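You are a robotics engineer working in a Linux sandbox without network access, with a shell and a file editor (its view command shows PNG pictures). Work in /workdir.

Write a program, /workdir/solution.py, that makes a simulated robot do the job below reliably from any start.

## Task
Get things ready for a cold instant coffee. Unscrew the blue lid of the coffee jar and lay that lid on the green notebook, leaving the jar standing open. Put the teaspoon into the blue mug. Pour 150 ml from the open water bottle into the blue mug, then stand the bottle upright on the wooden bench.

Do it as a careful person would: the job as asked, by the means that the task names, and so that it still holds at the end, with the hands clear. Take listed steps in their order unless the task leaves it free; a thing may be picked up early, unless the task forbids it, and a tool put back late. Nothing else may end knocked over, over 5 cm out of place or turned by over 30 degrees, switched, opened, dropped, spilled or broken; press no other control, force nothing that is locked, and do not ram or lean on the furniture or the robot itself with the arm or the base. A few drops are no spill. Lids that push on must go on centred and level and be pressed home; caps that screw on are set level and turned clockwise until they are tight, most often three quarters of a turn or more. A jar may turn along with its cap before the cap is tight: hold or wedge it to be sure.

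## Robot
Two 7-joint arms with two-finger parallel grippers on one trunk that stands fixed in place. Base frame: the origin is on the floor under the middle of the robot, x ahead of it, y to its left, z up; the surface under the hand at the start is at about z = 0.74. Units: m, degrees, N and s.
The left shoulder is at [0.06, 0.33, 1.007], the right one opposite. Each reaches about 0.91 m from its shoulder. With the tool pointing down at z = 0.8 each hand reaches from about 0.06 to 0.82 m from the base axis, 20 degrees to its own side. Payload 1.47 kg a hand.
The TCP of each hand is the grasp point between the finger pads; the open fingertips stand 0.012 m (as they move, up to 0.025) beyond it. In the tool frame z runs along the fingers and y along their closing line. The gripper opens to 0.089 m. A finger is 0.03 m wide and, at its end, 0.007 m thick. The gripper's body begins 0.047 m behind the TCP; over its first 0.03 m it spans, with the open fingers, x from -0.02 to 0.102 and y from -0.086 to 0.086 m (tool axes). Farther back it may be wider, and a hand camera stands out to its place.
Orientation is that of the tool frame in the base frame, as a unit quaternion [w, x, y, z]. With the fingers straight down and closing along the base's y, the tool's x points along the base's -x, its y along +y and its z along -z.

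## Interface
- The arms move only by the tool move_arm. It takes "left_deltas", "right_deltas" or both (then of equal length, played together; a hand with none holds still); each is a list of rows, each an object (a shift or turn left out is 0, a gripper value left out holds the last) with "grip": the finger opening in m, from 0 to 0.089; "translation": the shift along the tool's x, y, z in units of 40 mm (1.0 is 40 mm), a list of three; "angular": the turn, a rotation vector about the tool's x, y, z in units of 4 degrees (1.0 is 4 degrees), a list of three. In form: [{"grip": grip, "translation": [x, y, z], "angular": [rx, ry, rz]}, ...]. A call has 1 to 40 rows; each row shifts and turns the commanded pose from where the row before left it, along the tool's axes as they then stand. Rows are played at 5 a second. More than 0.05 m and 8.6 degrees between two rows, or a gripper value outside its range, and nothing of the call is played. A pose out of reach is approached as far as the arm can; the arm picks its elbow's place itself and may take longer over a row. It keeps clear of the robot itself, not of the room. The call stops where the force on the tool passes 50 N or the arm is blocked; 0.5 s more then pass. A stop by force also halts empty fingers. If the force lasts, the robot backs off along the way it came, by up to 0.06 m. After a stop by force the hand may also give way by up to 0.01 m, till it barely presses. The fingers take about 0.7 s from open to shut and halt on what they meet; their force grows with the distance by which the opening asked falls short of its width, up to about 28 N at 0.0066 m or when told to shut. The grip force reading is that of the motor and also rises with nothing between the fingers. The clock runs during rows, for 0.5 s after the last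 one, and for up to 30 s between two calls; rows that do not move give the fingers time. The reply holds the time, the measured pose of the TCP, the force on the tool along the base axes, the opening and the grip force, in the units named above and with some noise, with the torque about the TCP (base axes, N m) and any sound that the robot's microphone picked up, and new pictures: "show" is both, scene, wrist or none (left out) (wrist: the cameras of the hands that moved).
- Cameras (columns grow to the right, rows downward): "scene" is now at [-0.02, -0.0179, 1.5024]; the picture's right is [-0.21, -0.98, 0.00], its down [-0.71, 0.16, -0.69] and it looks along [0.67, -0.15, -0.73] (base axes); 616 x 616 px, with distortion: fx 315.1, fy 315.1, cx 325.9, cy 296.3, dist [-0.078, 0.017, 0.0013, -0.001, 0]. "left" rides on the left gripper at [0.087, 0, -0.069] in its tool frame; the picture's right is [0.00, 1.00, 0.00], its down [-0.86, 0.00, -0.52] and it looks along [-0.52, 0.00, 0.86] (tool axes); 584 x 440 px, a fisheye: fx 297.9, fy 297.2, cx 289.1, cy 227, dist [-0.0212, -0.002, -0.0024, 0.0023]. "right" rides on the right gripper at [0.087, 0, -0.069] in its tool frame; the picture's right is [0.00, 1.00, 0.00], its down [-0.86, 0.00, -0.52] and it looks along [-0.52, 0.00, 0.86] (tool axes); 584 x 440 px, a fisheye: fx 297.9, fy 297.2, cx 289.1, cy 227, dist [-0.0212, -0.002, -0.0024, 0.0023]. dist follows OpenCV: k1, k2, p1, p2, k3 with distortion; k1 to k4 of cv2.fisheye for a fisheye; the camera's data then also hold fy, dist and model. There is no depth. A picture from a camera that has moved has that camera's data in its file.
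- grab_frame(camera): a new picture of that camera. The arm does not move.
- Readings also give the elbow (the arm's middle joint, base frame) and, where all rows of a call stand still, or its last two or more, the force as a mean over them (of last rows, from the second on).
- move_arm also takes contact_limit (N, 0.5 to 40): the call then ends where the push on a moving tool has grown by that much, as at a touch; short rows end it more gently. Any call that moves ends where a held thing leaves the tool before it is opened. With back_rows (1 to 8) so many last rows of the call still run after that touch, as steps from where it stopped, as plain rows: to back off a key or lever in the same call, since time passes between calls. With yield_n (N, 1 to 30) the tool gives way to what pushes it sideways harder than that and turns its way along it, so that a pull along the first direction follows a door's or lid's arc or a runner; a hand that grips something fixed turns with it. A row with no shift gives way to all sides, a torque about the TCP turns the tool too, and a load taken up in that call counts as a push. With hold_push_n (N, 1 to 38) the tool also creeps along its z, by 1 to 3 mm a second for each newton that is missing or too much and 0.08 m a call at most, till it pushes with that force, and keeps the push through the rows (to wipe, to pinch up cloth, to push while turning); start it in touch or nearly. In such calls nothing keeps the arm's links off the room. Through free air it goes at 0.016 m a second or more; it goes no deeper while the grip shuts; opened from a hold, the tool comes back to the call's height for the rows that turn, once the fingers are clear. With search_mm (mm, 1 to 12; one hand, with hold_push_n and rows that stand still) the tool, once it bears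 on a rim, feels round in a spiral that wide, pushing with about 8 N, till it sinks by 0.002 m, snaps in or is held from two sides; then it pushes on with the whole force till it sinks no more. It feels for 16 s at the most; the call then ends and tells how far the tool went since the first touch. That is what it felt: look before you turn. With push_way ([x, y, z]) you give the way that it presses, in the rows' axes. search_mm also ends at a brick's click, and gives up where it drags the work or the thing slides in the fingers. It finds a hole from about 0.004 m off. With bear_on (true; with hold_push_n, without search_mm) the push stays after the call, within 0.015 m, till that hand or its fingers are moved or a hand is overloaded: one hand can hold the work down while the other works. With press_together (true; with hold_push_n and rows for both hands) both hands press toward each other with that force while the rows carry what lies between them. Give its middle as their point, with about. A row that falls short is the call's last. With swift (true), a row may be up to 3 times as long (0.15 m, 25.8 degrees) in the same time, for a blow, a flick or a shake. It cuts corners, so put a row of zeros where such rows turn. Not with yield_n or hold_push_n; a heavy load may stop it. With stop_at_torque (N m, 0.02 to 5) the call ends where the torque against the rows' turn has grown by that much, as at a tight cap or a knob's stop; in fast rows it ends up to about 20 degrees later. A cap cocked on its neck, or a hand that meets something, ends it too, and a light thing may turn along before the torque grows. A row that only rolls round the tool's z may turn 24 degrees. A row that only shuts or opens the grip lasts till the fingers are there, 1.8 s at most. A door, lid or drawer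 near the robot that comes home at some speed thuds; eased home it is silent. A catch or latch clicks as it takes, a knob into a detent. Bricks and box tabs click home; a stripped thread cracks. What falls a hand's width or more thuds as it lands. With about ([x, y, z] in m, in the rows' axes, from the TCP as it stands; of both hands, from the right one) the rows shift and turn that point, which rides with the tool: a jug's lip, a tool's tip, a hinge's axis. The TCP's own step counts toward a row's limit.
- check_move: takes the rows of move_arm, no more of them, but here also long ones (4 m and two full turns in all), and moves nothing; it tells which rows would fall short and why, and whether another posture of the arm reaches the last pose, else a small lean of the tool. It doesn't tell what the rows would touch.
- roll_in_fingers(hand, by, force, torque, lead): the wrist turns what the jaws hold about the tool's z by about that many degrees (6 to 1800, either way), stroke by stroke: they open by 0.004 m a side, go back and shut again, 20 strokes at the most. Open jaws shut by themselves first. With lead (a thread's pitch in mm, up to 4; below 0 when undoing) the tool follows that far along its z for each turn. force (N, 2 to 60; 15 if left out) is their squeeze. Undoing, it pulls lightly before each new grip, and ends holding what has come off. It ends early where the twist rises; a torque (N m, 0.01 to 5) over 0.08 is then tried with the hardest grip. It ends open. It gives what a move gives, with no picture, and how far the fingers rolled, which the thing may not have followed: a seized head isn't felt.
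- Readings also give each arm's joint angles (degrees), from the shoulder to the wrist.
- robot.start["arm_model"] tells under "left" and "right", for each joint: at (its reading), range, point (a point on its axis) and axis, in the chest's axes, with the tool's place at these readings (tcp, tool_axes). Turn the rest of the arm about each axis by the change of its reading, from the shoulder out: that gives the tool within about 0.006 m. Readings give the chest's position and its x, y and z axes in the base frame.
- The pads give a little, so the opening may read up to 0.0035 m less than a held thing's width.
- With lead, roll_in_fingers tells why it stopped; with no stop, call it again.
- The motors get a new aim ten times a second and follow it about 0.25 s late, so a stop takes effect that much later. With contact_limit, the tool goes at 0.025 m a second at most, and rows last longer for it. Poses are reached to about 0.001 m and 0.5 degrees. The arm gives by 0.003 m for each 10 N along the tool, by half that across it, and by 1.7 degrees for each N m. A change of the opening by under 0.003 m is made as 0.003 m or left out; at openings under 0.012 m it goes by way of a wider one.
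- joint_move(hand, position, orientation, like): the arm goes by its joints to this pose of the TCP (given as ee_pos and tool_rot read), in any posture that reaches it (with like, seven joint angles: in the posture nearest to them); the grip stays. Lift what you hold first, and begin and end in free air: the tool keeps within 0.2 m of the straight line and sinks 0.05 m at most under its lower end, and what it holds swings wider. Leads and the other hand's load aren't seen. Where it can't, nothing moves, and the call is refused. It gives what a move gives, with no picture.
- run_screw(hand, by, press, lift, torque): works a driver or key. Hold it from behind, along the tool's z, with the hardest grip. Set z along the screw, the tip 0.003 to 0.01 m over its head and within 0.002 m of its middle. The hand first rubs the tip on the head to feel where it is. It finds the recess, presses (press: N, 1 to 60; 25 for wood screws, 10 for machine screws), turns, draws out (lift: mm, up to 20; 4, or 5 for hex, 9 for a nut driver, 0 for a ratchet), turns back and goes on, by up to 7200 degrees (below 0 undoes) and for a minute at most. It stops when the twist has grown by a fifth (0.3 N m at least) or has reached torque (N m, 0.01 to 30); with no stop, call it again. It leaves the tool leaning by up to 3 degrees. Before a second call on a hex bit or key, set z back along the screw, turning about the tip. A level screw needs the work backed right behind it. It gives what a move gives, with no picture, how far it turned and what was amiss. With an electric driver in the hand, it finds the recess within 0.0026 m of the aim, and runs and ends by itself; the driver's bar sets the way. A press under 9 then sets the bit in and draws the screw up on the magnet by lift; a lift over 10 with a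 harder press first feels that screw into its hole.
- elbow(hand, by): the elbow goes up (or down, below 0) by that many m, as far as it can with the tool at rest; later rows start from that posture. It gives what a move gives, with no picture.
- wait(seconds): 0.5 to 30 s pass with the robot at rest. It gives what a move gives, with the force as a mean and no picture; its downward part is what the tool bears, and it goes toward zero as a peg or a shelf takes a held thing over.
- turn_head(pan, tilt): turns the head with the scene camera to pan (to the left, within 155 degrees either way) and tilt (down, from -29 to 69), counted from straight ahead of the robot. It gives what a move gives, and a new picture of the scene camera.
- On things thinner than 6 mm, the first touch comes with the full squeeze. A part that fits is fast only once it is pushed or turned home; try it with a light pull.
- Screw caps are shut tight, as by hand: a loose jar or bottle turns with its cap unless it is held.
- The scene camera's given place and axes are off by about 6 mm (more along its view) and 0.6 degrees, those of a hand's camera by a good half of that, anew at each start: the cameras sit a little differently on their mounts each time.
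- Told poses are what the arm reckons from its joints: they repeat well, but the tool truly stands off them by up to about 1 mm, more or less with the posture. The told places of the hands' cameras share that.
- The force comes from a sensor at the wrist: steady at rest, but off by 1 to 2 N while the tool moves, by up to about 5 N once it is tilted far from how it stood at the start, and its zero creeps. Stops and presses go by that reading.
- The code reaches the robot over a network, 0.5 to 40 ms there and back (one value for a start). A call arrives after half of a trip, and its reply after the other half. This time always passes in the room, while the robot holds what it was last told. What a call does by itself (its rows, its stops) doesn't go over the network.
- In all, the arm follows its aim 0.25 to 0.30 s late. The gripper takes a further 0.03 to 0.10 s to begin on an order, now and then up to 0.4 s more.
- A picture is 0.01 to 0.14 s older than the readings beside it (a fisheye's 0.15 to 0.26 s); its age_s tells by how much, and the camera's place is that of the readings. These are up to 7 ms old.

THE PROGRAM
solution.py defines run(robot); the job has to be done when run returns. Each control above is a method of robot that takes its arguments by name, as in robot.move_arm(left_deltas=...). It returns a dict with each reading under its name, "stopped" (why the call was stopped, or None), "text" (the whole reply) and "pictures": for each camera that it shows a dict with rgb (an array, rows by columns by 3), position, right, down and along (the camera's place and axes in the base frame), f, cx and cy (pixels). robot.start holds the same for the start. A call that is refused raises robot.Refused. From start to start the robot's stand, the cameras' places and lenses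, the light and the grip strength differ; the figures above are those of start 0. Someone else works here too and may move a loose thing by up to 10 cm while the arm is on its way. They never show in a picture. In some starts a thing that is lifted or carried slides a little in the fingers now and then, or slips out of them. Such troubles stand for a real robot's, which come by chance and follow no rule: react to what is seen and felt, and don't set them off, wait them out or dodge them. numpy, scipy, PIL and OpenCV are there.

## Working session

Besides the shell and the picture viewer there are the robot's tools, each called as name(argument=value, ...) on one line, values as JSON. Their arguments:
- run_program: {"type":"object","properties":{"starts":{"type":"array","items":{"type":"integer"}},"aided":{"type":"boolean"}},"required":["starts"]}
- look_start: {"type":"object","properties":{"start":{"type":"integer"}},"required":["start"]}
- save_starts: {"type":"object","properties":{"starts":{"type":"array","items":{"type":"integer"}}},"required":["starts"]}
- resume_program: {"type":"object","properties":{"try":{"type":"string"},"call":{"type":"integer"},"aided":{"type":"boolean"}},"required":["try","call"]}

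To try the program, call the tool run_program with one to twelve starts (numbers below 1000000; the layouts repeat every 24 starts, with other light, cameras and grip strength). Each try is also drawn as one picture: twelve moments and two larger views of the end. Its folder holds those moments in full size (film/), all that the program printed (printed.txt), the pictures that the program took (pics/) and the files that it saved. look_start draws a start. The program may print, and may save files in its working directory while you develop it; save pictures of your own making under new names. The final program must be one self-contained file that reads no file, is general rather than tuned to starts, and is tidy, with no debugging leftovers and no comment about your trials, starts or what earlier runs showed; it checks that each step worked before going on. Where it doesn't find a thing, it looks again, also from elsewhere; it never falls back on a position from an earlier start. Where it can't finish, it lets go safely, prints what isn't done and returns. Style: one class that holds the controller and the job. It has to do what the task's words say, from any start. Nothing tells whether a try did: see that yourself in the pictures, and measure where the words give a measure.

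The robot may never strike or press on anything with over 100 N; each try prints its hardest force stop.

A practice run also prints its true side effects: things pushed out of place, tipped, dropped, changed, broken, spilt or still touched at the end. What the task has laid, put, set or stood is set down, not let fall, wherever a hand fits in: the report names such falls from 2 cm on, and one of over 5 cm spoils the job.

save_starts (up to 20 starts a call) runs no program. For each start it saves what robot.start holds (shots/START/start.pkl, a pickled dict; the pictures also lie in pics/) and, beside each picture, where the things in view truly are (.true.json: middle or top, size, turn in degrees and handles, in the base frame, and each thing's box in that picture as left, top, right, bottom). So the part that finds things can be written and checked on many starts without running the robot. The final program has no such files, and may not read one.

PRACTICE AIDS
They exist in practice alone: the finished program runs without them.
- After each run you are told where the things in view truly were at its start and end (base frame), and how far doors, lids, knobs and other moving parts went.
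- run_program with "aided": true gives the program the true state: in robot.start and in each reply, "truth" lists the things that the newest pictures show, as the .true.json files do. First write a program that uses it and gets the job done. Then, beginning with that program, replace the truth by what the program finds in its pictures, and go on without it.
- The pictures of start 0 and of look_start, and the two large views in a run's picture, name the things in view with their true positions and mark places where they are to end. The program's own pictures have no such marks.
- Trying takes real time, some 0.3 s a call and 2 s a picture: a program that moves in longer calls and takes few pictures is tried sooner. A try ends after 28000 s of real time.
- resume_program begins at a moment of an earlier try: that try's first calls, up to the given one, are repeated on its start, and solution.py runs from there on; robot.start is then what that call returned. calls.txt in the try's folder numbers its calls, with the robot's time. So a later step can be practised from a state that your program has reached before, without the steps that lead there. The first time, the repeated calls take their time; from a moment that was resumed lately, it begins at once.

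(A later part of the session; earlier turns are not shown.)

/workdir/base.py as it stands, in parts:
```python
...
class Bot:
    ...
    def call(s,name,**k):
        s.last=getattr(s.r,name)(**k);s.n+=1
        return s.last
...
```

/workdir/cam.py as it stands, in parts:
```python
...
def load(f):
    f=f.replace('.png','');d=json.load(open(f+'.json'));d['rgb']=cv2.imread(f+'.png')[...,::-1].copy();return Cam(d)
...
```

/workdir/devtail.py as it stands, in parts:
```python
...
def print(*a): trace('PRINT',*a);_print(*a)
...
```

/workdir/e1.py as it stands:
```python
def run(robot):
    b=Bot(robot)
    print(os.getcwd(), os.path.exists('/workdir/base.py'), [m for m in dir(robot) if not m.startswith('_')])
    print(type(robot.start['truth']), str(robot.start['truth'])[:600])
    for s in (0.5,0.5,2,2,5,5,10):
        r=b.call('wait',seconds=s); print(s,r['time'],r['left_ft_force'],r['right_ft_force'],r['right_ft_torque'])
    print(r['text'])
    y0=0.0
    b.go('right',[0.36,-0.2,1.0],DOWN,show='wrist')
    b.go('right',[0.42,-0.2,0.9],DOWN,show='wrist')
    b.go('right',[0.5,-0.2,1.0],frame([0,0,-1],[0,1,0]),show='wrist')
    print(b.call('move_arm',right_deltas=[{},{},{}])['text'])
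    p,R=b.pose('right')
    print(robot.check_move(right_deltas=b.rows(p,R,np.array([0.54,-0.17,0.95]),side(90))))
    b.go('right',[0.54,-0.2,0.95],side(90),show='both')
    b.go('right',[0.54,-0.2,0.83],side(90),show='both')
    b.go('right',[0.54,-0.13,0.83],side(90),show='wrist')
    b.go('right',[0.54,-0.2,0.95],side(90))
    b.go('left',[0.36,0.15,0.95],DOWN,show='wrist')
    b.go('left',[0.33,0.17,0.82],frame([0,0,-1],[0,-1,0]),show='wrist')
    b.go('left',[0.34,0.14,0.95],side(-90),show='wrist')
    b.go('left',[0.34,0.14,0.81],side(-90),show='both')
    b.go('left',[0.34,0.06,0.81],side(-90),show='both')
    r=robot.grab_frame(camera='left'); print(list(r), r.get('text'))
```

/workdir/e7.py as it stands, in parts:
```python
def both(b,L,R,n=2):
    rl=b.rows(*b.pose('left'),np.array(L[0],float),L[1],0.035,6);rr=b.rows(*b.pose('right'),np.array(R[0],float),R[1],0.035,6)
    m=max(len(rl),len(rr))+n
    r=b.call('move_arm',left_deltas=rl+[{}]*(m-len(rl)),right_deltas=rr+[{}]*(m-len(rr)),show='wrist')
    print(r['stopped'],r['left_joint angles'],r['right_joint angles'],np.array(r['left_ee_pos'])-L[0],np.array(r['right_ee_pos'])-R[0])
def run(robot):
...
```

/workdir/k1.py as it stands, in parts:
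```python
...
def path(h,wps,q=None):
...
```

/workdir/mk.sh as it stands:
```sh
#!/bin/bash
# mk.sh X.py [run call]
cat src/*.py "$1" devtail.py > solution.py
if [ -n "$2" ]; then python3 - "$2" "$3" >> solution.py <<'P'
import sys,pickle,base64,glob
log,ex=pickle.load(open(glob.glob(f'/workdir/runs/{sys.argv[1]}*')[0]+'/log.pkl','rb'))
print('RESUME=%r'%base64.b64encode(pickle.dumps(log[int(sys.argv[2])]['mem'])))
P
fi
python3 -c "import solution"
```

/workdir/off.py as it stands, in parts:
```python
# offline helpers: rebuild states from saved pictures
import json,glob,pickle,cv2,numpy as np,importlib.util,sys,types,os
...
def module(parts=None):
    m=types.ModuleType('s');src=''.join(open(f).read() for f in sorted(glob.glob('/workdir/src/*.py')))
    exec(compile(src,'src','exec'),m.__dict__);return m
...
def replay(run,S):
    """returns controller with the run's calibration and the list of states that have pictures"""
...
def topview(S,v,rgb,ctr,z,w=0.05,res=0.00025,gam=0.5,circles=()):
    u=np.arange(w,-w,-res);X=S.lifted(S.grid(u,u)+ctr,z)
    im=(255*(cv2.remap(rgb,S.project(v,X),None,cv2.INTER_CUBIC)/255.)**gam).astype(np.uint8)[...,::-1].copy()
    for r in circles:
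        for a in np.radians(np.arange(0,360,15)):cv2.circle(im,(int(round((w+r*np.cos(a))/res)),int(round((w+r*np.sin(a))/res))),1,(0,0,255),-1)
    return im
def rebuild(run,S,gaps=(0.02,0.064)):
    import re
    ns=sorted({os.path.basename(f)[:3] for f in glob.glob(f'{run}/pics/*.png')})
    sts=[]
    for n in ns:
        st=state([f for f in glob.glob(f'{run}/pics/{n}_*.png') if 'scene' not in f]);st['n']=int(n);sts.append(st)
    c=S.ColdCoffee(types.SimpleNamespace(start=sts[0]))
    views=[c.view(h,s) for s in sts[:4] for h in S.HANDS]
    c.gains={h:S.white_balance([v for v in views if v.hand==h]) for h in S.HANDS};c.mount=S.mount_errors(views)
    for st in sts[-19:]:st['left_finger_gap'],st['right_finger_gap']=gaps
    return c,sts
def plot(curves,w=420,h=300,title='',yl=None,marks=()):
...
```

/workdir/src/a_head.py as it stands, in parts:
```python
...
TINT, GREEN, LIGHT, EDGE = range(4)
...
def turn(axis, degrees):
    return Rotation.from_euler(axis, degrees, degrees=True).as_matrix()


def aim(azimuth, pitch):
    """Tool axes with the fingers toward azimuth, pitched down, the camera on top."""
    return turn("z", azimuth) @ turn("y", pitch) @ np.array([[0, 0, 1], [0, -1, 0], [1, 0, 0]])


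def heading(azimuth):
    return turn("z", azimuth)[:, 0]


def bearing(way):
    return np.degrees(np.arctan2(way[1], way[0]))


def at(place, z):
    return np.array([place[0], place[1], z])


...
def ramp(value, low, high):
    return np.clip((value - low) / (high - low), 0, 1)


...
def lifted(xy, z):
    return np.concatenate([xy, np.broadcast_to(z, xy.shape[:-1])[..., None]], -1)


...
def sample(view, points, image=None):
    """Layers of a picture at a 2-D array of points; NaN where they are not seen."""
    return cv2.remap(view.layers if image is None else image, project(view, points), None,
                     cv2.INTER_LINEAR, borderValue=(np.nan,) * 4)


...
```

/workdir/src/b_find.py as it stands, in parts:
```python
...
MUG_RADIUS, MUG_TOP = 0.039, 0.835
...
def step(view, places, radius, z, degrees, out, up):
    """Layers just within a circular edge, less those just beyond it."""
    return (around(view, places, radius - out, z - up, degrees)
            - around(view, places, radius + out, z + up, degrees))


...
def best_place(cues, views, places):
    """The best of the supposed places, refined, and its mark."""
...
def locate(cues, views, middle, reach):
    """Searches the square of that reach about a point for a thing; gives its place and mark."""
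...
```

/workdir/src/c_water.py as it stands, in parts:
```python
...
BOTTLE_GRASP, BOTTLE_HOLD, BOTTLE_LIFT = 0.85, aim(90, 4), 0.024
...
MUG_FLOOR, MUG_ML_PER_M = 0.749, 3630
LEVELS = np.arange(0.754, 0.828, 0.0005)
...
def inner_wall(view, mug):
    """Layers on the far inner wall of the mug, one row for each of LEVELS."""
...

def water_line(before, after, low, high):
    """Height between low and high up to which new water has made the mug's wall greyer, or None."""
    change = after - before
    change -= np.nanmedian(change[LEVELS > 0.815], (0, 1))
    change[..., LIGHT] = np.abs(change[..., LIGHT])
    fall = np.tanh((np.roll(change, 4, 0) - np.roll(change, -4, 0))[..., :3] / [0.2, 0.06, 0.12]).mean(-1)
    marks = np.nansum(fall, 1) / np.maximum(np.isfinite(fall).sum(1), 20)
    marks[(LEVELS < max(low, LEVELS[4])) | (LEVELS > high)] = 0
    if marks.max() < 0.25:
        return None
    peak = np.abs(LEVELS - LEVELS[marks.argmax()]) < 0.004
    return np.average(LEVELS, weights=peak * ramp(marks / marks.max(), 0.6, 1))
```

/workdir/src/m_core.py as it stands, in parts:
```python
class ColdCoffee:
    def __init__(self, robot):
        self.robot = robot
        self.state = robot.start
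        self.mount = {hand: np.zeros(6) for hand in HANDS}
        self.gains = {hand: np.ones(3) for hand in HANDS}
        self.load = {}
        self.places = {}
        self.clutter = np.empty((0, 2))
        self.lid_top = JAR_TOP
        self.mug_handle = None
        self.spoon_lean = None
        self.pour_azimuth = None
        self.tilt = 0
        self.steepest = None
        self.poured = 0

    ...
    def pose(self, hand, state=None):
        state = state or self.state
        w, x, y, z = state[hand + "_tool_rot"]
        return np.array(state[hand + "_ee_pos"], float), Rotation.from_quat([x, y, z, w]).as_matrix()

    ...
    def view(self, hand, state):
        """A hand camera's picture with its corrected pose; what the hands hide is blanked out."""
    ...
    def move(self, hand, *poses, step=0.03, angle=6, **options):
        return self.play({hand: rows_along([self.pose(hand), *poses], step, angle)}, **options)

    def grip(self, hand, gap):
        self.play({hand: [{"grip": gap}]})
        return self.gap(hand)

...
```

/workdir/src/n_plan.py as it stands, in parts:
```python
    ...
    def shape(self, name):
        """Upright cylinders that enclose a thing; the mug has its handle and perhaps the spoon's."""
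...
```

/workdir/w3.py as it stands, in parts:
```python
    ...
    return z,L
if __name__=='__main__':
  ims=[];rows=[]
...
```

```bash
cd /workdir; for s in 0 1 2 3 4 7; do echo "== $s"; grep -E "water_line|pour_share|stem_az|lower|STOP|HEARD|take|NO|make_room" runs/019_start$s/trace.txt | cut -c1-75 | sed 's/STOP.*/STOP/' | tr '\n' ';' ; echo; done; grep -E "spoon" runs/019_start4/trace.txt
```

```text
== 0
40 STOP;41 take lid 0.065;60 STOP;60 lower right True [ 0.5811 -0.2474  0.8015];85 STOP;85 lower left True [0.3305 0.1767 0.7682];87 take spoon 0.007;104 STOP;104 lower left True [ 0.3523 -0.2016  0.8422];114 stem_azimuth 17.000 0.719;137 take bottle 0.064;156 water_line None;156 pour_share 79.000 20.000 20;161 water_line 0.7737;161 pour_share 83.643 89.664 20;166 water_line 0.7858;166 pour_share 85.798 133.765 20;171 water_line 0.7889;171 pour_share 86.378 144.888 20;176 water_line 0.7930;176 pour_share 86.560 159.592 20;186 STOP;186 lower right True [ 0.5412 -0.0501  0.8531];
== 1
40 STOP;41 take lid 0.065;60 STOP;60 lower right True [ 0.5819 -0.1388  0.7769];85 STOP;85 lower left True [0.3297 0.2744 0.7685];87 take spoon 0.007;104 STOP;104 lower left True [ 0.3537 -0.1002  0.8549];114 stem_azimuth 20.000 0.689;137 take bottle 0.063;156 water_line 0.7675;156 pour_share 79.000 67.169 20;161 water_line 0.7808;161 pour_share 81.958 115.349 20;166 water_line 0.7875;166 pour_share 83.196 139.726 20;171 water_line 0.7906;171 pour_share 83.563 150.912 20;181 STOP;181 lower right True [0.541  0.0507 0.8495];
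== 2
40 STOP;41 take lid 0.065;60 STOP;60 lower right True [ 0.5807 -0.1954  0.7777];85 STOP;85 lower left True [0.3305 0.226  0.7681];87 take spoon 0.007;104 STOP;104 lower left True [ 0.3522 -0.1495  0.8428];114 stem_azimuth 20.000 0.877;137 take bottle 0.064;156 water_line 0.7592;156 pour_share 79.000 37.041 20;161 water_line 0.7769;161 pour_share 83.034 101.309 20;166 water_line 0.7871;166 pour_share 84.773 138.301 20;171 water_line 0.7896;171 pour_share 85.191 147.229 20;181 STOP;181 lower right True [ 0.5415 -0.0011  0.8503];
== 3
40 STOP;41 take lid 0.065;60 STOP;60 lower right True [ 0.5787 -0.245   0.7772];85 STOP;85 lower left True [0.3322 0.1763 0.7681];87 take spoon 0.007;104 STOP;104 lower left True [ 0.3516 -0.1987  0.8437];114 stem_azimuth 23.000 0.620;137 take bottle 0.064;156 water_line None;156 pour_share 79.000 20.000 20;161 water_line 0.7666;161 pour_share 83.643 63.966 20;166 water_line 0.7827;166 pour_share 86.716 122.436 20;171 water_line 0.7916;171 pour_share 87.700 154.679 20;181 STOP;181 lower right True [ 0.5406 -0.0492  0.8501];
== 4
40 STOP;41 take lid 0.065;60 STOP;60 lower right True [ 0.5815 -0.1413  0.777 ];84 stays spoon NO;217 STOP;217 lower left True [0.3829 0.226  0.7679];219 take spoon 0.007;236 STOP;236 lower left True [ 0.3508 -0.1004  0.8438];246 stem_azimuth 20.000 0.793;285 take bottle 0.063;308 water_line 0.7682;308 pour_share 79.000 69.632 20;313 water_line 0.7760;313 pour_share 81.870 98.190 20;318 water_line 0.7919;318 pour_share 83.721 155.882 20;329 STOP;329 lower right True [0.5409 0.0505 0.8502];
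== 7
40 STOP;41 take lid 0.065;60 STOP;60 lower right True [ 0.5798 -0.1385  0.7768];85 STOP;85 lower left True [0.3365 0.2763 0.7677];87 take spoon 0.007;104 STOP;104 lower left True [ 0.3551 -0.0999  0.8418];114 stem_azimuth 20.000 0.983;137 take bottle 0.064;156 water_line None;156 pour_share 79.000 20.000 20;161 water_line 0.7677;161 pour_share 83.643 67.874 20;166 water_line 0.7852;166 pour_share 86.576 131.455 20;171 water_line 0.7898;171 pour_share 87.238 147.960 20;181 STOP;181 lower right True [0.5394 0.0509 0.8536];
6 locate spoon 4 0.700 [  0.3355   0.2704 -94.8492] 0.621 [-164.  270.]
78 locate spoon 1 0.045 [  0.3306   0.2691 -90.3718] 0.760 [-5. -1.]
80 locate spoon 1 0.045 [  0.3305   0.2684 -89.9018] 0.674 [-5. -2.]
82 locate spoon 1 0.045 [  0.3305   0.2703 -90.3542] 0.728 [-5. -0.]
84 locate spoon 1 0.045 [  0.3835   0.1785 107.434 ] 0.445 [ 48. -92.]
84 stays spoon NO
85 PRINT Trying again: the spoon is not where it was.
96 locate spoon 4 0.150 [  0.3832   0.2163 -85.8122] 0.500 [ 48. -54.]
111 locate spoon 6 0.250 [  0.3835   0.2176 -86.8696] 0.481 [ 48. -53.]
134 locate spoon 6 0.700 [  0.3837   0.2175 -86.7681] 0.491 [ 48. -53.]
134 PRINT Trying again: the spoon is not to be seen.
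144 locate spoon 4 0.150 [  0.3833   0.2188 -85.5234] 0.519 [ 48. -52.]
159 locate spoon 6 0.250 [  0.3837   0.2185 -86.7816] 0.472 [ 48. -52.]
182 locate spoon 6 0.700 [  0.3834   0.2185 -86.5607] 0.509 [ 48. -52.]
182 PRINT Trying again: the spoon is not to be seen.
192 locate spoon 4 0.150 [  0.3832   0.2193 -85.7548] 0.527 [ 48. -51.]
210 locate spoon 1 0.045 [  0.3834   0.2181 -85.7468] 0.694 [ 0. -1.]
212 locate spoon 1 0.045 [  0.3835   0.2171 -85.3667] 0.760 [ 0. -2.]
214 locate spoon 1 0.045 [  0.3804   0.2206 -82.5983] 0.762 [-3.  1.]
216 locate spoon 1 0.045 [  0.3774   0.2191 -81.1061] 0.506 [-6. -0.]
219 take spoon 0.007
```

```bash
cd /workdir; cat > w6.py <<'E'
from off import *
S=module()
c,sts=replay('runs/019_start0',S)
for st in c.log[57:64]:print(st['n'],st['opts'],st['right_ee_pos'],st['right_ft_force'],st['right_finger_gap'],st['stopped'])
for st in c.log[153:178]:
    if st['call']=='wait' or st['pictures']:
        p,R=c.pose('right',st);ax=(R@S.BOTTLE_HOLD.T)[:,2];print(st['n'],p,'%.2f'%np.degrees(np.arccos(ax[2])),st['right_finger_gap'])
c,sts=replay('runs/019_start4',S)
for lo,hi in((85,96),(97,111),(112,134)):
    vs=[c.view(h,s) for s in sts if lo<=s['n']<=hi for h in s['pictures']]
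    for h in S.HANDS:print(h,S.locate(S.spoon_cues,[v for v in vs if v.hand==h],np.array([0.33,0.27,-90]),0.25))
    print([round(S.best_place(S.spoon_cues,[v],np.array([[0.3834,0.218,-86]]))[1],2) for v in vs])
E
python3 w6.py
```

```text
57 {'right_deltas': 2, 'show': 'wrist'} [0.5797, -0.247, 0.8375] [-0.1, 0.1, 0.4] 0.0649 None
58 {'right_deltas': 2, 'contact_limit': 8} [0.5804, -0.2474, 0.8018] [-0.8, 0.2, 3.3] 0.0649 None
59 {'right_deltas': 2, 'show': 'wrist'} [0.5806, -0.2473, 0.8015] [-1.6, 0.1, 3.8] 0.0649 None
60 {'right_deltas': 27, 'contact_limit': 4} [0.5811, -0.2474, 0.8015] [-0.4, -0.1, 1.6] 0.0649 stopped in row 3 (right hand): the force on the tool changed by as much as was asked; the commanded pose now lies on the row's line, as far along as the tool got
61 {'right_deltas': 1} [0.58, -0.2471, 0.8004] [-0.1, -0.1, 0.2] 0.0817 None
62 {'right_deltas': 4, 'contact_limit': 8} [0.5797, -0.2473, 0.9009] [-0.2, -0.1, 0.5] 0.0817 None
63 {'right_deltas': 2} [0.5797, -0.2479, 0.9499] [0.3, -0.2, -0.2] 0.0817 None
154 [ 0.2449 -0.2405  0.8526] 78.70 0.0637
156 [ 0.2431 -0.2405  0.8466] 59.84 0.0637
159 [ 0.2445 -0.24    0.8564] 83.35 0.0637
161 [ 0.2422 -0.2409  0.8457] 59.84 0.0633
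164 [ 0.2442 -0.2403  0.8595] 85.68 0.0633
166 [ 0.2426 -0.241   0.8457] 59.84 0.0633
169 [ 0.2437 -0.2406  0.8593] 86.00 0.0633
171 [ 0.2424 -0.2409  0.8458] 59.92 0.0633
174 [ 0.2444 -0.24    0.8591] 86.27 0.0633
176 [ 0.2423 -0.241   0.8449] 59.84 0.0633
left (array([ 0.5813,  0.352 , 98.2222]), np.float64(0.42338880954081554))
right (array([  0.3829,   0.2155, -85.6677]), np.float64(0.6512235225571528))
[np.float64(0.75), np.float64(0.39), np.float64(0.63), np.float64(0.45)]
left (array([  0.3848,   0.2231, -84.7886]), np.float64(0.4159764000510804))
right (array([  0.3831,   0.2148, -85.7578]), np.float64(0.5925651626439057))
[np.float64(0.54), np.float64(0.42), np.float64(0.76), np.float64(0.49), np.float64(0.39), np.float64(0.25)]
left (array([  0.3838,   0.2197, -87.4074]), np.float64(0.4173315410260801))
right (array([  0.3827,   0.2156, -85.7684]), np.float64(0.6187052229472569))
[np.float64(0.55), np.float64(0.42), np.float64(0.76), np.float64(0.43), np.float64(0.54), np.float64(0.35)]
```

```bash
cd /workdir; cat > pv.py <<'E'
# pv.py run cols scale call[l|r]...
from off import *
run=glob.glob('runs/'+sys.argv[1]+'*')[0];S=module();c,sts=replay(run,S);ims=[];sc=float(sys.argv[3]);cols=int(sys.argv[2])
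for a in sys.argv[4:]:
    h={'l':'left','r':'right'}[a[-1]];st=[s for s in sts if s['n']>=int(a[:-1]) and h in s['pictures']][0]
    im=cv2.resize((255*(st['pictures'][h]['rgb']/255.)**0.65).astype(np.uint8)[...,::-1],None,fx=sc,fy=sc,interpolation=cv2.INTER_AREA).copy()
    cv2.putText(im,'%d%s'%(st['n'],h[0]),(3,14),0,0.5,(0,255,255),1);ims.append(im)
while len(ims)%cols:ims.append(0*ims[0])
cv2.imwrite('v/a.png',np.vstack([np.hstack(ims[i:i+cols]) for i in range(0,len(ims),cols)]))
E
python3 pv.py 019_start0 3 0.8 50r 53r 55r 57r 59r 64r; grep -n "" runs/019_start0/trace.txt | sed -n 18,36p | cut -c1-120
```

```text
18:55 locate notebook 1 0.045 [ 0.5809 -0.2208] 0.918 [ 1. 27.]
19:57 locate notebook 1 0.045 [ 0.575  -0.2203] 0.917 [-5. 27.]
20:59 locate notebook 1 0.045 [ 0.5776 -0.2217] 0.907 [-2. 26.]
21:60 STOP stopped in row 3 (right hand): the force on the tool changed by as much as was asked; the 
22:60 lower right True [ 0.5811 -0.2474  0.8015]
23:64 locate lid 1 0.045 [ 0.5755 -0.2477] 0.951 [-4. -0.]
24:65 locate notebook 1 0.045 [ 0.5802 -0.2211] 0.792 [ 0. 26.]
25:73 locate mug 2 0.045 [ 0.3497 -0.2   ] 0.814 [1. 1.]
26:73 locate bottle 2 0.045 [ 0.5425 -0.0494] 0.820 [1. 1.]
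27:78 locate spoon 1 0.045 [  0.3243   0.1694 -85.0031] 0.864 [-6. -1.]
28:80 locate spoon 1 0.045 [  0.3244   0.1679 -85.1089] 0.837 [-6. -2.]
29:82 locate spoon 1 0.045 [  0.3355   0.1689 -94.5518] 0.794 [ 5. -1.]
30:84 locate spoon 1 0.045 [  0.3244   0.1678 -85.6049] 0.830 [-6. -2.]
31:85 STOP stopped in row 8 (left hand): the force on the tool changed by as much as was asked; the c
32:85 lower left True [0.3305 0.1767 0.7682]
33:87 take spoon 0.007
34:96 locate mug 2 0.045 [ 0.3492 -0.1996] 0.907 [0. 1.]
35:98 locate mug 2 0.045 [ 0.3486 -0.1998] 0.924 [-0.  1.]
36:100 locate mug 2 0.045 [ 0.3477 -0.2   ] 0.776 [-1.  1.]
```

View /workdir/v/a.png

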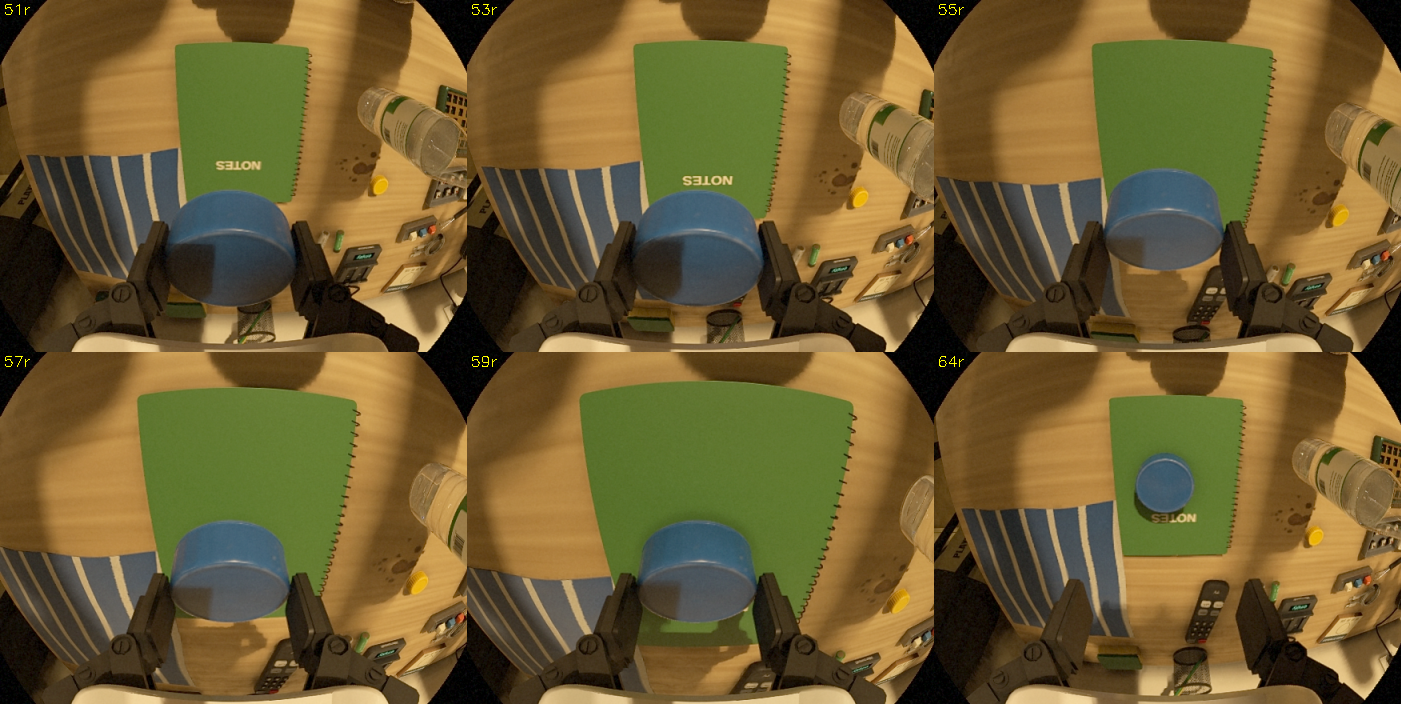

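```bash
cd /workdir; cat > w7.py <<'E'
from off import *
import re,warnings;warnings.simplefilter('ignore')
S=module()
def pours(run):
    f=f'v/p_{os.path.basename(run)}.pkl'
    if not os.path.exists(f):
        c,sts=replay(run,S);out=[]
        for s in sts:
            m=s.get('mem')
            if m and m['tilt']==60 and 'left' in s['pictures'] and 'right' in m['load']:out.append(s)
        pickle.dump((c.mount,c.gains,out),open(f,'wb'))
    mount,gains,out=pickle.load(open(f,'rb'))
    c=S.ColdCoffee(types.SimpleNamespace(start=out[0]));c.mount=mount;c.gains=gains;c.load=out[0]['mem']['load']
    return c,out
if __name__=='__main__':
  rows=[]
  for run in sys.argv[1:]:
    run=glob.glob('runs/'+run)[0];c,out=pours(run);mug=out[0]['mem']['places']['mug']
    vs=[c.view('left',s) for s in out];W=[S.inner_wall(v,mug) for v in vs]
    fits=[S.locate(S.rim_cues,[v],mug,0.005) for v in vs];print(run,[(np.round((p-mug)*1000,1).tolist(),round(m,2)) for p,m in fits])
    row=[cv2.resize(topview(S,vs[-1],out[-1]['pictures']['left']['rgb'],fits[-1][0],0.835,w=0.05,res=0.00025,circles=(0.0385,)),(296,296))]
    for w in W[1:]:
        D=w-W[0];D-=np.nanmedian(D[S.LEVELS>0.815],(0,1));z=S.water_line(W[0],w,0.75,0.815)
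        im=np.dstack([128+D[...,0]*300,128+D[...,1]*900,128+D[...,2]*300]);im=cv2.resize(np.clip(np.nan_to_num(im),0,255).astype(np.uint8)[::-1],None,fx=3.5,fy=2)
        for zz in np.arange(0.76,0.825,0.01):cv2.putText(im,'%.2f'%zz,(2,int((S.LEVELS[-1]-zz)/0.00025)+5),0,0.35,(0,255,255),1)
        if z:
            y=int((S.LEVELS[-1]-z)/0.00025)+1
            for x in(40,100,160):cv2.line(im,(x,y),(x+14,y),(0,0,255),1)
        row.append(im)
    row=np.hstack(row);rows.append(np.pad(row,((0,0),(0,max(0,1400-row.shape[1])),(0,0)))[:,:1400])
  cv2.imwrite('v/a.png',np.vstack(rows))
E
python3 w7.py 019_start{0,1,2,3,4,7}
```

```text
runs/019_start0 [([0.2, 0.3], np.float64(0.67)), ([0.1, 0.3], np.float64(0.66)), ([0.1, 0.4], np.float64(0.67)), ([0.1, 0.4], np.float64(0.67)), ([0.1, 0.4], np.float64(0.68)), ([0.1, 0.4], np.float64(0.67))]
runs/019_start1 [([-0.7, 0.8], np.float64(0.49)), ([-0.7, 0.7], np.float64(0.5)), ([-0.7, 0.7], np.float64(0.49)), ([-0.7, 0.6], np.float64(0.48)), ([-0.8, 0.8], np.float64(0.5))]
runs/019_start2 [([1.4, 0.7], np.float64(0.69)), ([1.4, 0.7], np.float64(0.68)), ([1.4, 1.0], np.float64(0.69)), ([1.4, 0.9], np.float64(0.69)), ([1.4, 0.9], np.float64(0.68))]
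runs/019_start3 [([1.2, -0.9], np.float64(0.75)), ([1.2, -0.9], np.float64(0.75)), ([1.2, -0.9], np.float64(0.75)), ([1.2, -0.9], np.float64(0.75)), ([1.2, -0.9], np.float64(0.75))]
runs/019_start4 [([2.6, 4.3], np.float64(0.58)), ([2.7, 4.3], np.float64(0.58)), ([2.6, 4.4], np.float64(0.61)), ([2.8, 4.2], np.float64(0.61))]
runs/019_start7 [([-1.2, 2.5], np.float64(0.5)), ([-1.2, 2.6], np.float64(0.5)), ([-1.3, 2.6], np.float64(0.49)), ([-1.1, 2.5], np.float64(0.5)), ([-1.3, 2.6], np.float64(0.5))]
```

View /workdir/v/a.png

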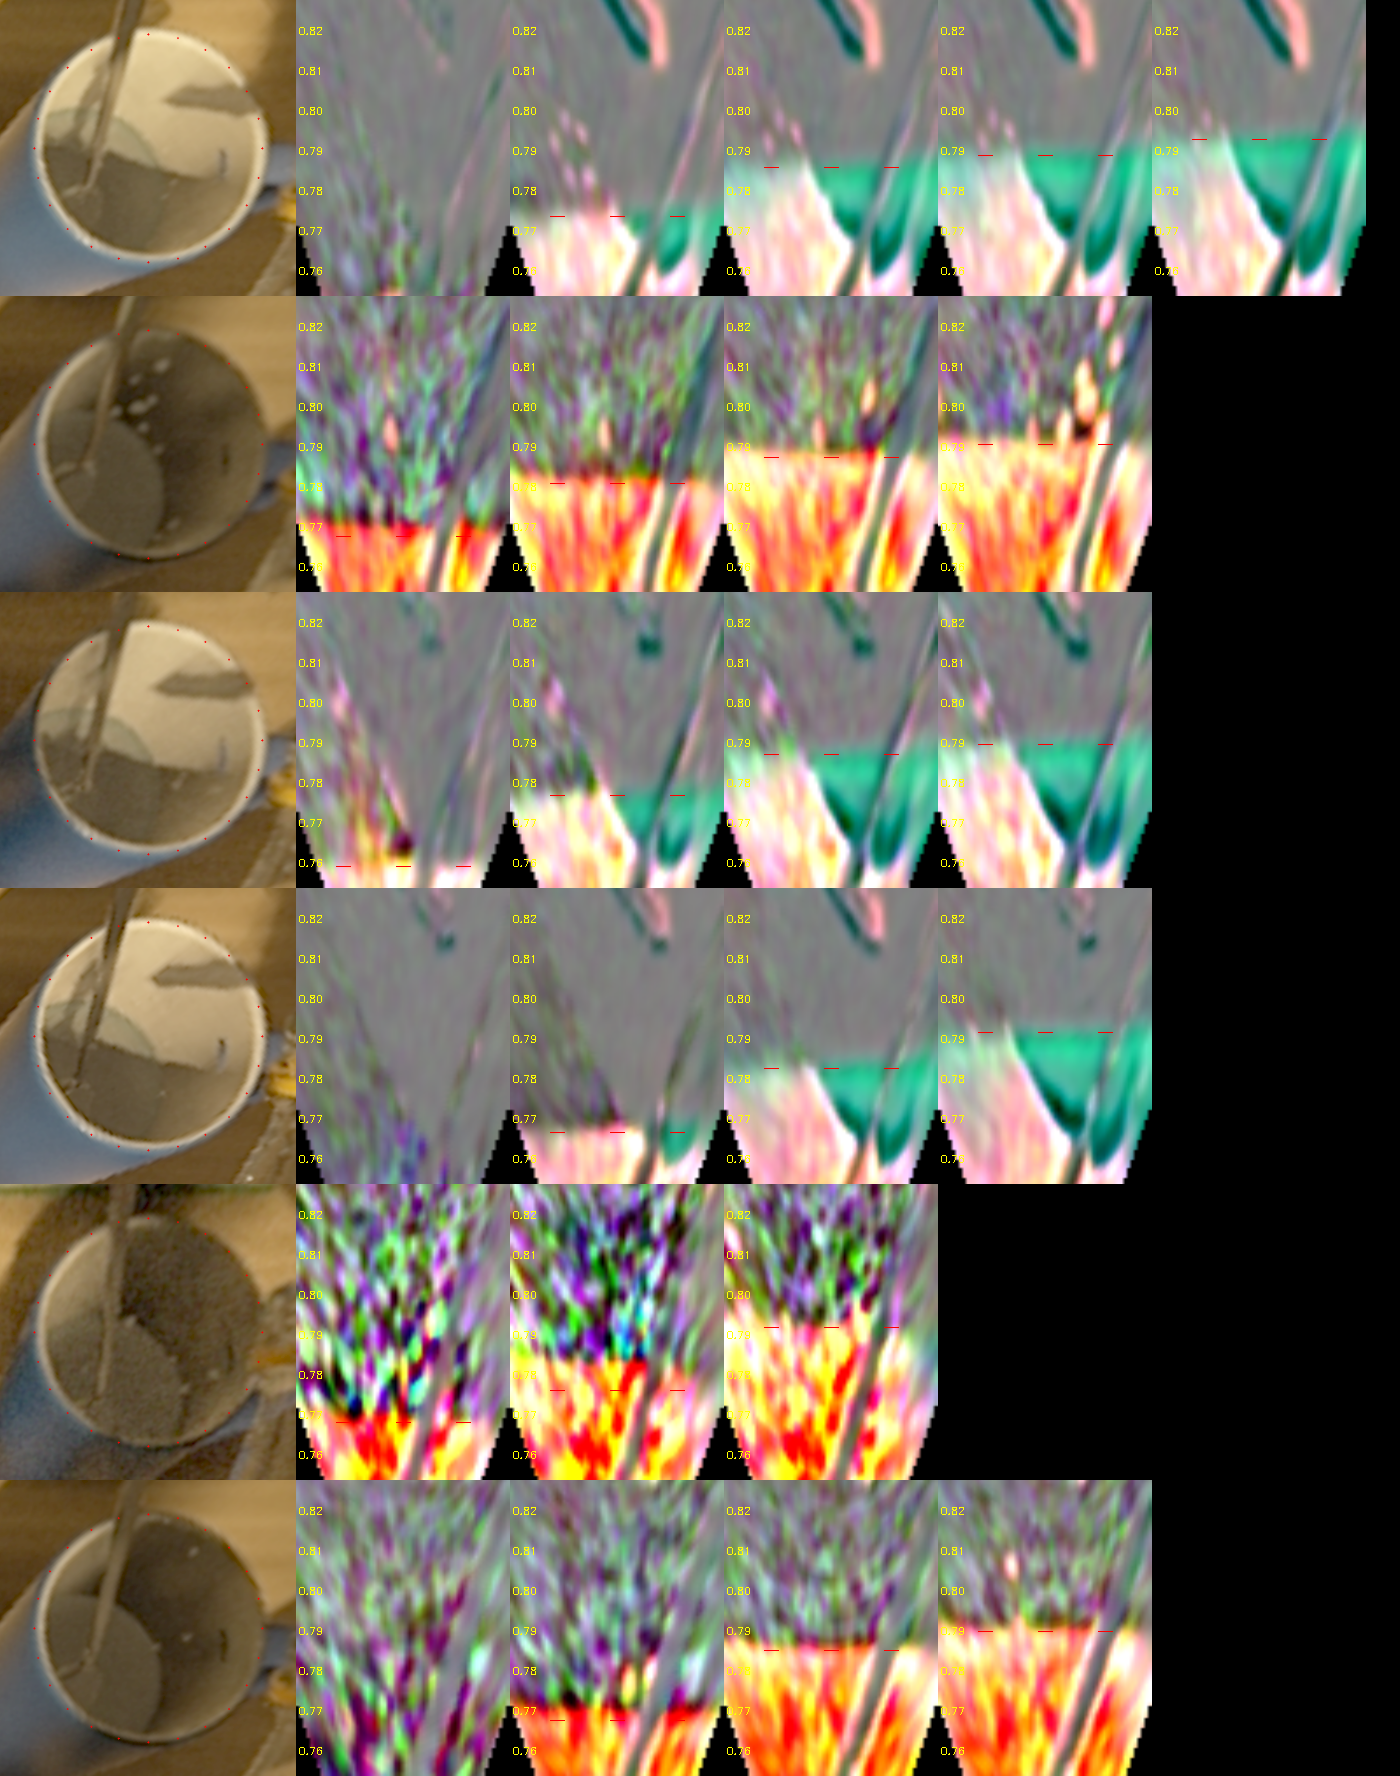

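```bash
cd /workdir; cat > w8.py <<'E'
from off import *
from w7 import pours
S=module();globals().update({k:v for k,v in vars(S).items() if k[0]!='_'})
def rim_cues(view, places, width):
    near=step(view, places, 0.0383, MUG_TOP, np.arange(-72, 73, 6), 0.6 * width, 0)
    far=step(view, places, 0.039, MUG_TOP, np.arange(96, 265, 6), 0.6 * width, 0)
    return [np.hstack([np.tanh((near[...,LIGHT]-near[...,TINT])/0.6), np.tanh(np.hypot(far[...,LIGHT],far[...,TINT])/0.4)])]
if __name__=='__main__':
  ims=[]
  for run in sys.argv[1:]:
    run=glob.glob('runs/'+run)[0];c,out=pours(run);mug=out[0]['mem']['places']['mug'];true=np.array([0.35,round(mug[1]*20)/20])
    vs=[c.view('left',s) for s in out]
    fits=[locate(rim_cues,[v],mug,0.005) for v in vs];old=locate(S.rim_cues,[vs[0]],mug,0.005)[0]
    print(run,np.round((mug-true)*1000,1),np.round((old-true)*1000,1),[(np.round((p-true)*1000,1).tolist(),round(float(m),2)) for p,m in fits[:3]])
    rgb=np.mean([o['pictures']['left']['rgb'] for o in out],0).astype(np.uint8)
    ims.append(topview(S,vs[0],rgb,fits[0][0],0.835,w=0.048,res=0.0002,circles=(0.035,0.039),gam=0.45))
  while len(ims)%3:ims.append(0*ims[0])
  cv2.imwrite('v/a.png',np.vstack([np.hstack(ims[i:i+3]) for i in range(0,len(ims),3)]))
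E
python3 w8.py 019_start{0,2,3,1,4,7}
```

```text
runs/019_start0 [-0.9 -1. ] [-0.8 -0.7] [([-0.6, -0.8], 0.88), ([-0.7, -0.7], 0.88), ([-0.6, -0.8], 0.89)]
runs/019_start2 [-1.6 -1.1] [-0.3 -0.3] [([-0.1, -0.2], 0.87), ([-0.1, -0.2], 0.87), ([0.0, -0.0], 0.88)]
runs/019_start3 [-1.8  0.6] [-0.5 -0.3] [([-0.5, -0.0], 0.91), ([-0.5, 0.0], 0.92), ([-0.5, -0.0], 0.93)]
runs/019_start1 [ 0.9 -1.6] [ 0.2 -0.8] [([0.2, -1.0], 0.87), ([0.2, -1.0], 0.89), ([0.2, -1.0], 0.88)]
runs/019_start4 [-2.2 -1.9] [0.5 2.4] [([0.4, 2.1], 0.87), ([0.6, 2.1], 0.88), ([0.4, 2.3], 0.9)]
runs/019_start7 [ 0.8 -1.5] [-0.4  1. ] [([-0.5, 1.0], 0.9), ([-0.5, 1.1], 0.9), ([-0.6, 0.9], 0.9)]
```

View /workdir/v/a.png

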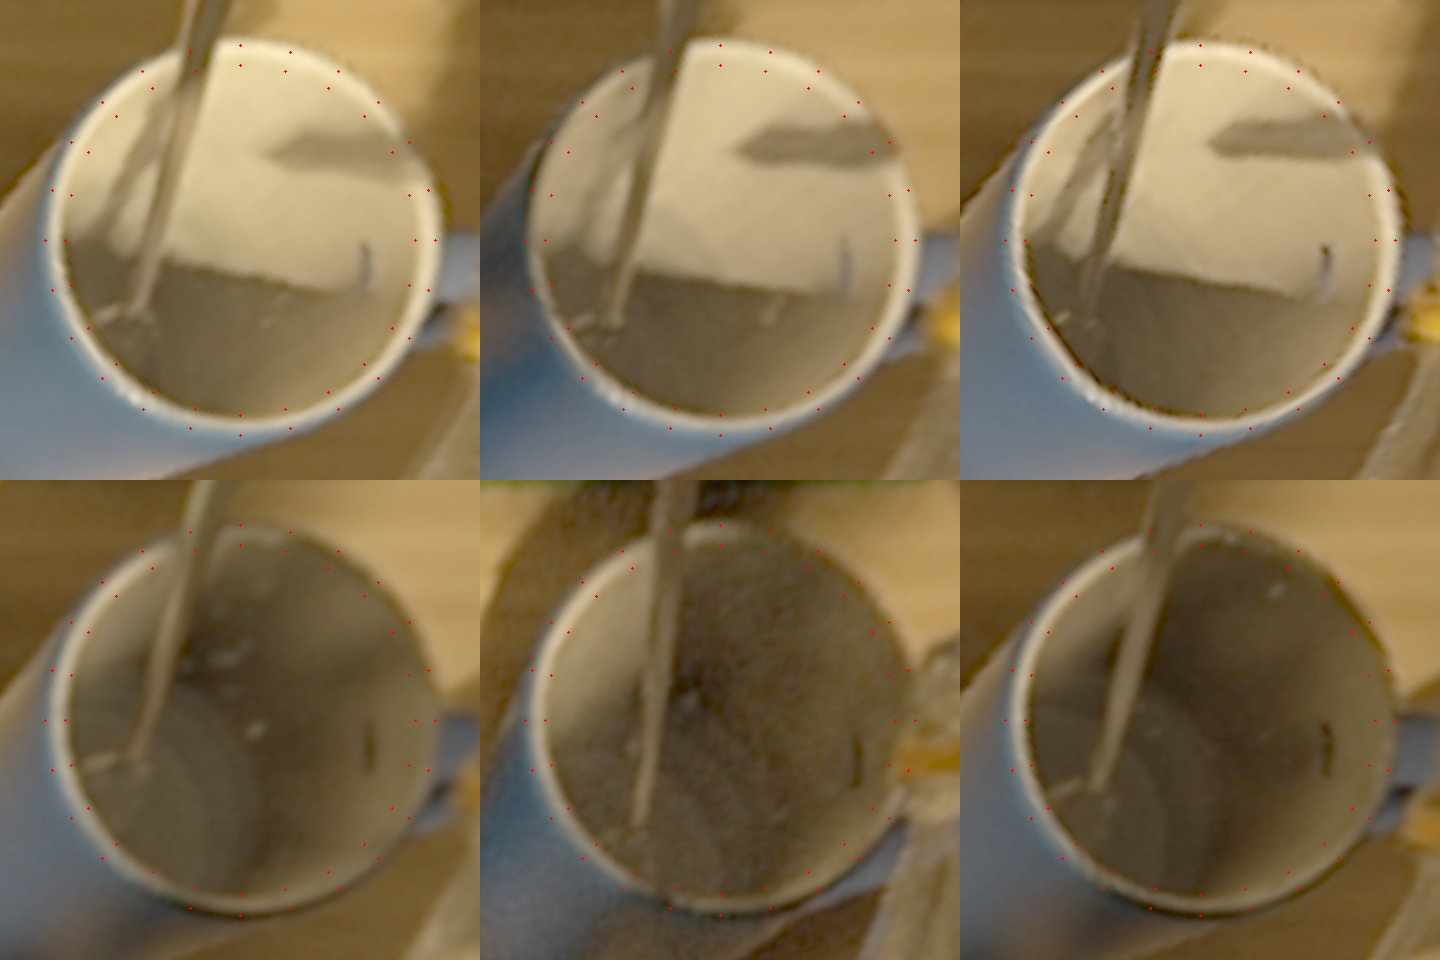

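```bash
cd /workdir; python3 - <<'E'
s=open('src/c_water.py').read()
a=s.index('def rim_cues')
s=s[:a]+'''def rim_cues(view, places, width):
    near = step(view, places, 0.0383, MUG_TOP, np.arange(-72, 73, 6), 0.6 * width, 0)
    far = step(view, places, MUG_RADIUS, MUG_TOP, np.arange(96, 265, 6), 0.6 * width, 0)
    return [np.tanh((near[..., LIGHT] - near[..., TINT]) / 0.6), np.tanh(np.hypot(far[..., LIGHT], far[..., TINT]) / 0.4)]


def inner_wall(view, mug):
    """Colours on the far inner wall of the mug, one row for each of LEVELS; NaN where it is hidden."""
    mug = locate(rim_cues, [view], mug, 0.005)[0]
    spokes = np.array([heading(bearing(mug - view.place[:2]) + angle)[:2] for angle in range(-60, 61, 2)])
    radius = np.interp(LEVELS, [MUG_FLOOR, MUG_TOP], [0.0335, 0.035])
    points = lifted(mug + radius[:, None, None] * spokes, LEVELS[:, None])
    in_mouth = points + ((MUG_TOP - LEVELS) / (view.place[2] - LEVELS))[:, None, None] * (view.place - points)
    colours = sample(view, points, view.rgb)
    colours[np.linalg.norm(in_mouth[..., :2] - mug, axis=-1) > 0.034] = np.nan
    return colours


def water_line(before, after, low, high):
    """Height between low and high below which new water has changed the look of the wall, or None."""
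    dry = LEVELS > 0.81
    change = after * np.nansum(before[dry]) / np.nansum(after[dry] + 0 * before[dry]) - before
    change = np.linalg.norm(cv2.blur(np.nan_to_num(change), (5, 3)), axis=-1) + 0 * change[..., 0]
    falls = []
    for rows in (4, 10):
        mean = cv2.boxFilter(np.nan_to_num(change), -1, (1, rows + 1)) + 0 * change
        fall = np.tanh((np.roll(mean, rows // 2 + 1, 0) - np.roll(mean, -rows // 2 - 1, 0)) / 15)
        falls.append(np.nansum(fall, 1) / np.maximum(np.isfinite(fall).sum(1), 20))
    sharp, broad = np.array(falls) * (LEVELS > max(low, LEVELS[6])) * (LEVELS < high)
    if broad.max() < 0.25:
        return None
    sharp *= np.abs(LEVELS - LEVELS[broad.argmax()]) < 0.004
    return np.average(LEVELS, weights=ramp(sharp / sharp.max(), 0.6, 1))
'''
open('src/c_water.py','w').write(s)
E
cat > w9.py <<'E'
from off import *
from w7 import pours
S=module();import inspect
src=open('src/c_water.py').read();src=src[src.index('def water_line'):].replace('    if broad.max()','    global FALLS;FALLS=falls\n    if broad.max()');exec(src,S.__dict__)
rows=[]
for run in sys.argv[1:]:
    run=glob.glob('runs/'+run)[0];c,out=pours(run);mug=out[0]['mem']['places']['mug']
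    W=[S.inner_wall(c.view('left',s),mug) for s in out];cs=[[],[]];r=[]
    for w,o in zip(W[1:],out[1:]):
        z=S.water_line(W[0],w,0.75,0.81);r.append('%.2f:%s'%(o['mem']['steepest'],'%.0f(%.2f)'%((z-0.749)*3630,S.FALLS[1].max()) if z else 'None(%.2f)'%S.FALLS[1][6:-30].max()))
        for k in(0,1):cs[k].append((S.LEVELS,S.FALLS[k]))
    print(run,*r);rows.append(np.vstack([plot(k,h=170,w=400,yl=(-0.5,1),title=run[5:]) for k in cs]))
while len(rows)%3:rows.append(0*rows[0])
cv2.imwrite('v/a.png',np.vstack([np.hstack(rows[i:i+3]) for i in range(0,len(rows),3)]))
E
python3 w9.py 019_start{0,2,3,1,4,7}
```

```text
runs/019_start0 79.00:None(0.07) 83.64:91(0.68) 85.80:135(0.64) 86.38:147(0.61) 86.56:161(0.64)
runs/019_start2 79.00:36(0.86) 83.03:100(0.70) 84.77:136(0.73) 85.19:146(0.73)
runs/019_start3 79.00:None(0.02) 83.64:66(0.70) 86.72:127(0.67) 87.70:157(0.69)
runs/019_start1 79.00:66(0.90) 81.96:111(0.91) 83.20:136(0.88) 83.56:145(0.77)
runs/019_start4 79.00:64(0.83) 81.87:116(0.84) 83.72:154(0.72)
runs/019_start7 79.00:None(0.04) 83.64:67(0.92) 86.58:129(0.91) 87.24:145(0.89)
```

View /workdir/v/a.png

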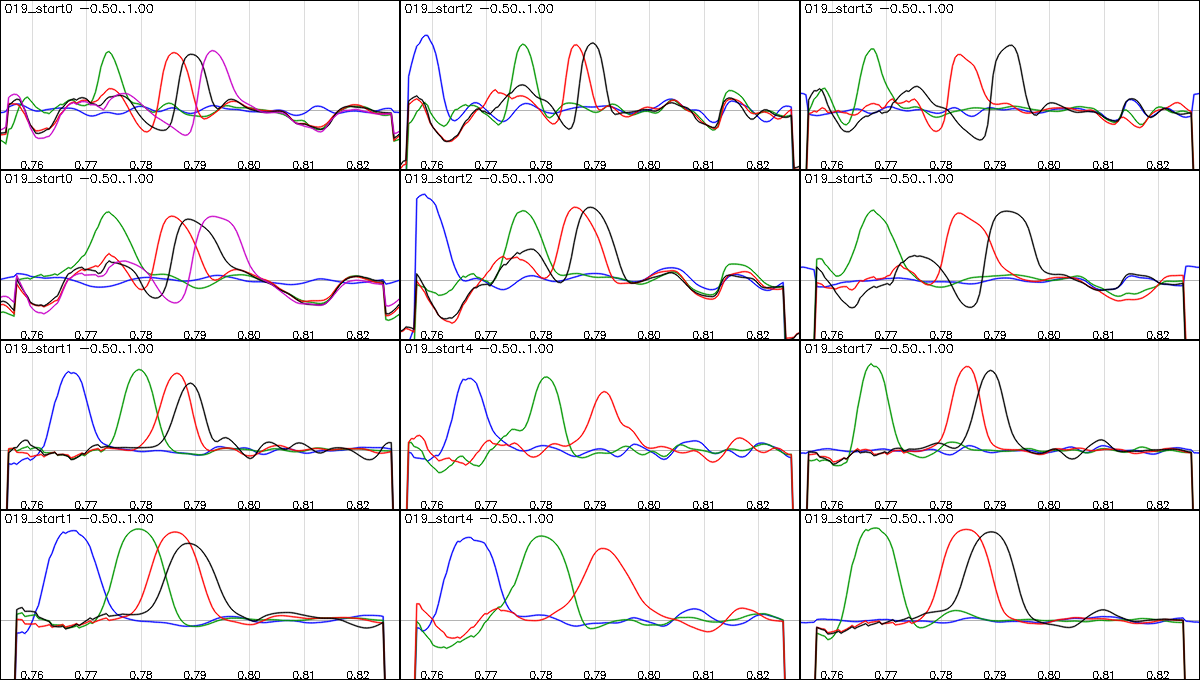

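```bash
cd /workdir; python3 - <<'E'
s=open('src/c_water.py').read()
a=s.index('def water_line')
s=s[:a]+'''def water_line(before, after, low, high):
    """Height between low and high below which new water has changed the look of the wall, or None."""
    dry = LEVELS > 0.81
    change = after * np.nanmedian(before[dry] / (after[dry] + 1e-3)) - before
    unseen = 0 * change[..., 0]
    change = np.linalg.norm(cv2.blur(np.nan_to_num(change), (5, 5)), axis=-1) + unseen
    fall = np.tanh((np.roll(change, 3, 0) - np.roll(change, -3, 0)) / 15)
    marks = np.nansum(fall, 1) / np.maximum(np.isfinite(fall).sum(1), 20)
    marks *= (LEVELS > max(low, LEVELS[5])) & (LEVELS < high)
    if marks.max() < 0.27:
        return None
    peak = np.abs(LEVELS - LEVELS[marks.argmax()]) < 0.004
    return np.average(LEVELS, weights=peak * ramp(marks / marks.max(), 0.6, 1))
'''
open('src/c_water.py','w').write(s)
s=open('w9.py').read()
s=s.replace("'    if broad.max()','    global FALLS;FALLS=falls\\n    if broad.max()'","'    if marks.max()','    global FALLS;FALLS=[marks,marks]\\n    if marks.max()'").replace("for k in cs]","for k in cs[:1]]")
open('w9.py','w').write(s)
E
python3 w9.py 019_start{0,2,3,1,4,7}
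cat > x7.py <<'E'

class Dev(ColdCoffee):
    def go(s):
        mug=s.places['mug'];t=aim(90,12);p=at(mug,0.797)+[0,-0.073,0]
        s.grip('right',0.04)
        s.move('right',(at(p+[0,-0.1,0],1.0),t),(p+[0,-0.08,0.01],t));s.move('right',(p,t),step=0.01)
        print(s.grip('right',0))
        q=p+[0.03,-0.1,0.1]
        s.move('right',(p+[0,0,0.1],t),(q,t),step=0.01)
        s.move('right',*[(q,turn('y',-a)@t) for a in (40,80,125)],angle=3)
        s.robot.wait(seconds=8)
E
tail -qn1 runs/019_start{0,1,3,4}/calls.txt; ./mk.sh x7.py 019_start0 196
```

```text
runs/019_start0 79.00:None(0.07) 83.64:90(0.61) 85.80:135(0.59) 86.38:147(0.57) 86.56:161(0.59)
runs/019_start2 79.00:35(0.76) 83.03:100(0.68) 84.77:136(0.67) 85.19:147(0.69)
runs/019_start3 79.00:None(0.05) 83.64:66(0.64) 86.72:126(0.57) 87.70:157(0.66)
runs/019_start1 79.00:66(0.79) 81.96:111(0.81) 83.20:136(0.77) 83.56:145(0.69)
runs/019_start4 79.00:64(0.73) 81.87:116(0.74) 83.72:154(0.59)
runs/019_start7 79.00:None(0.05) 83.64:67(0.87) 86.58:129(0.85) 87.24:145(0.81)
196 501.3 s elbow
191 491.8 s elbow
191 488.1 s elbow
339 654.3 s elbow
```

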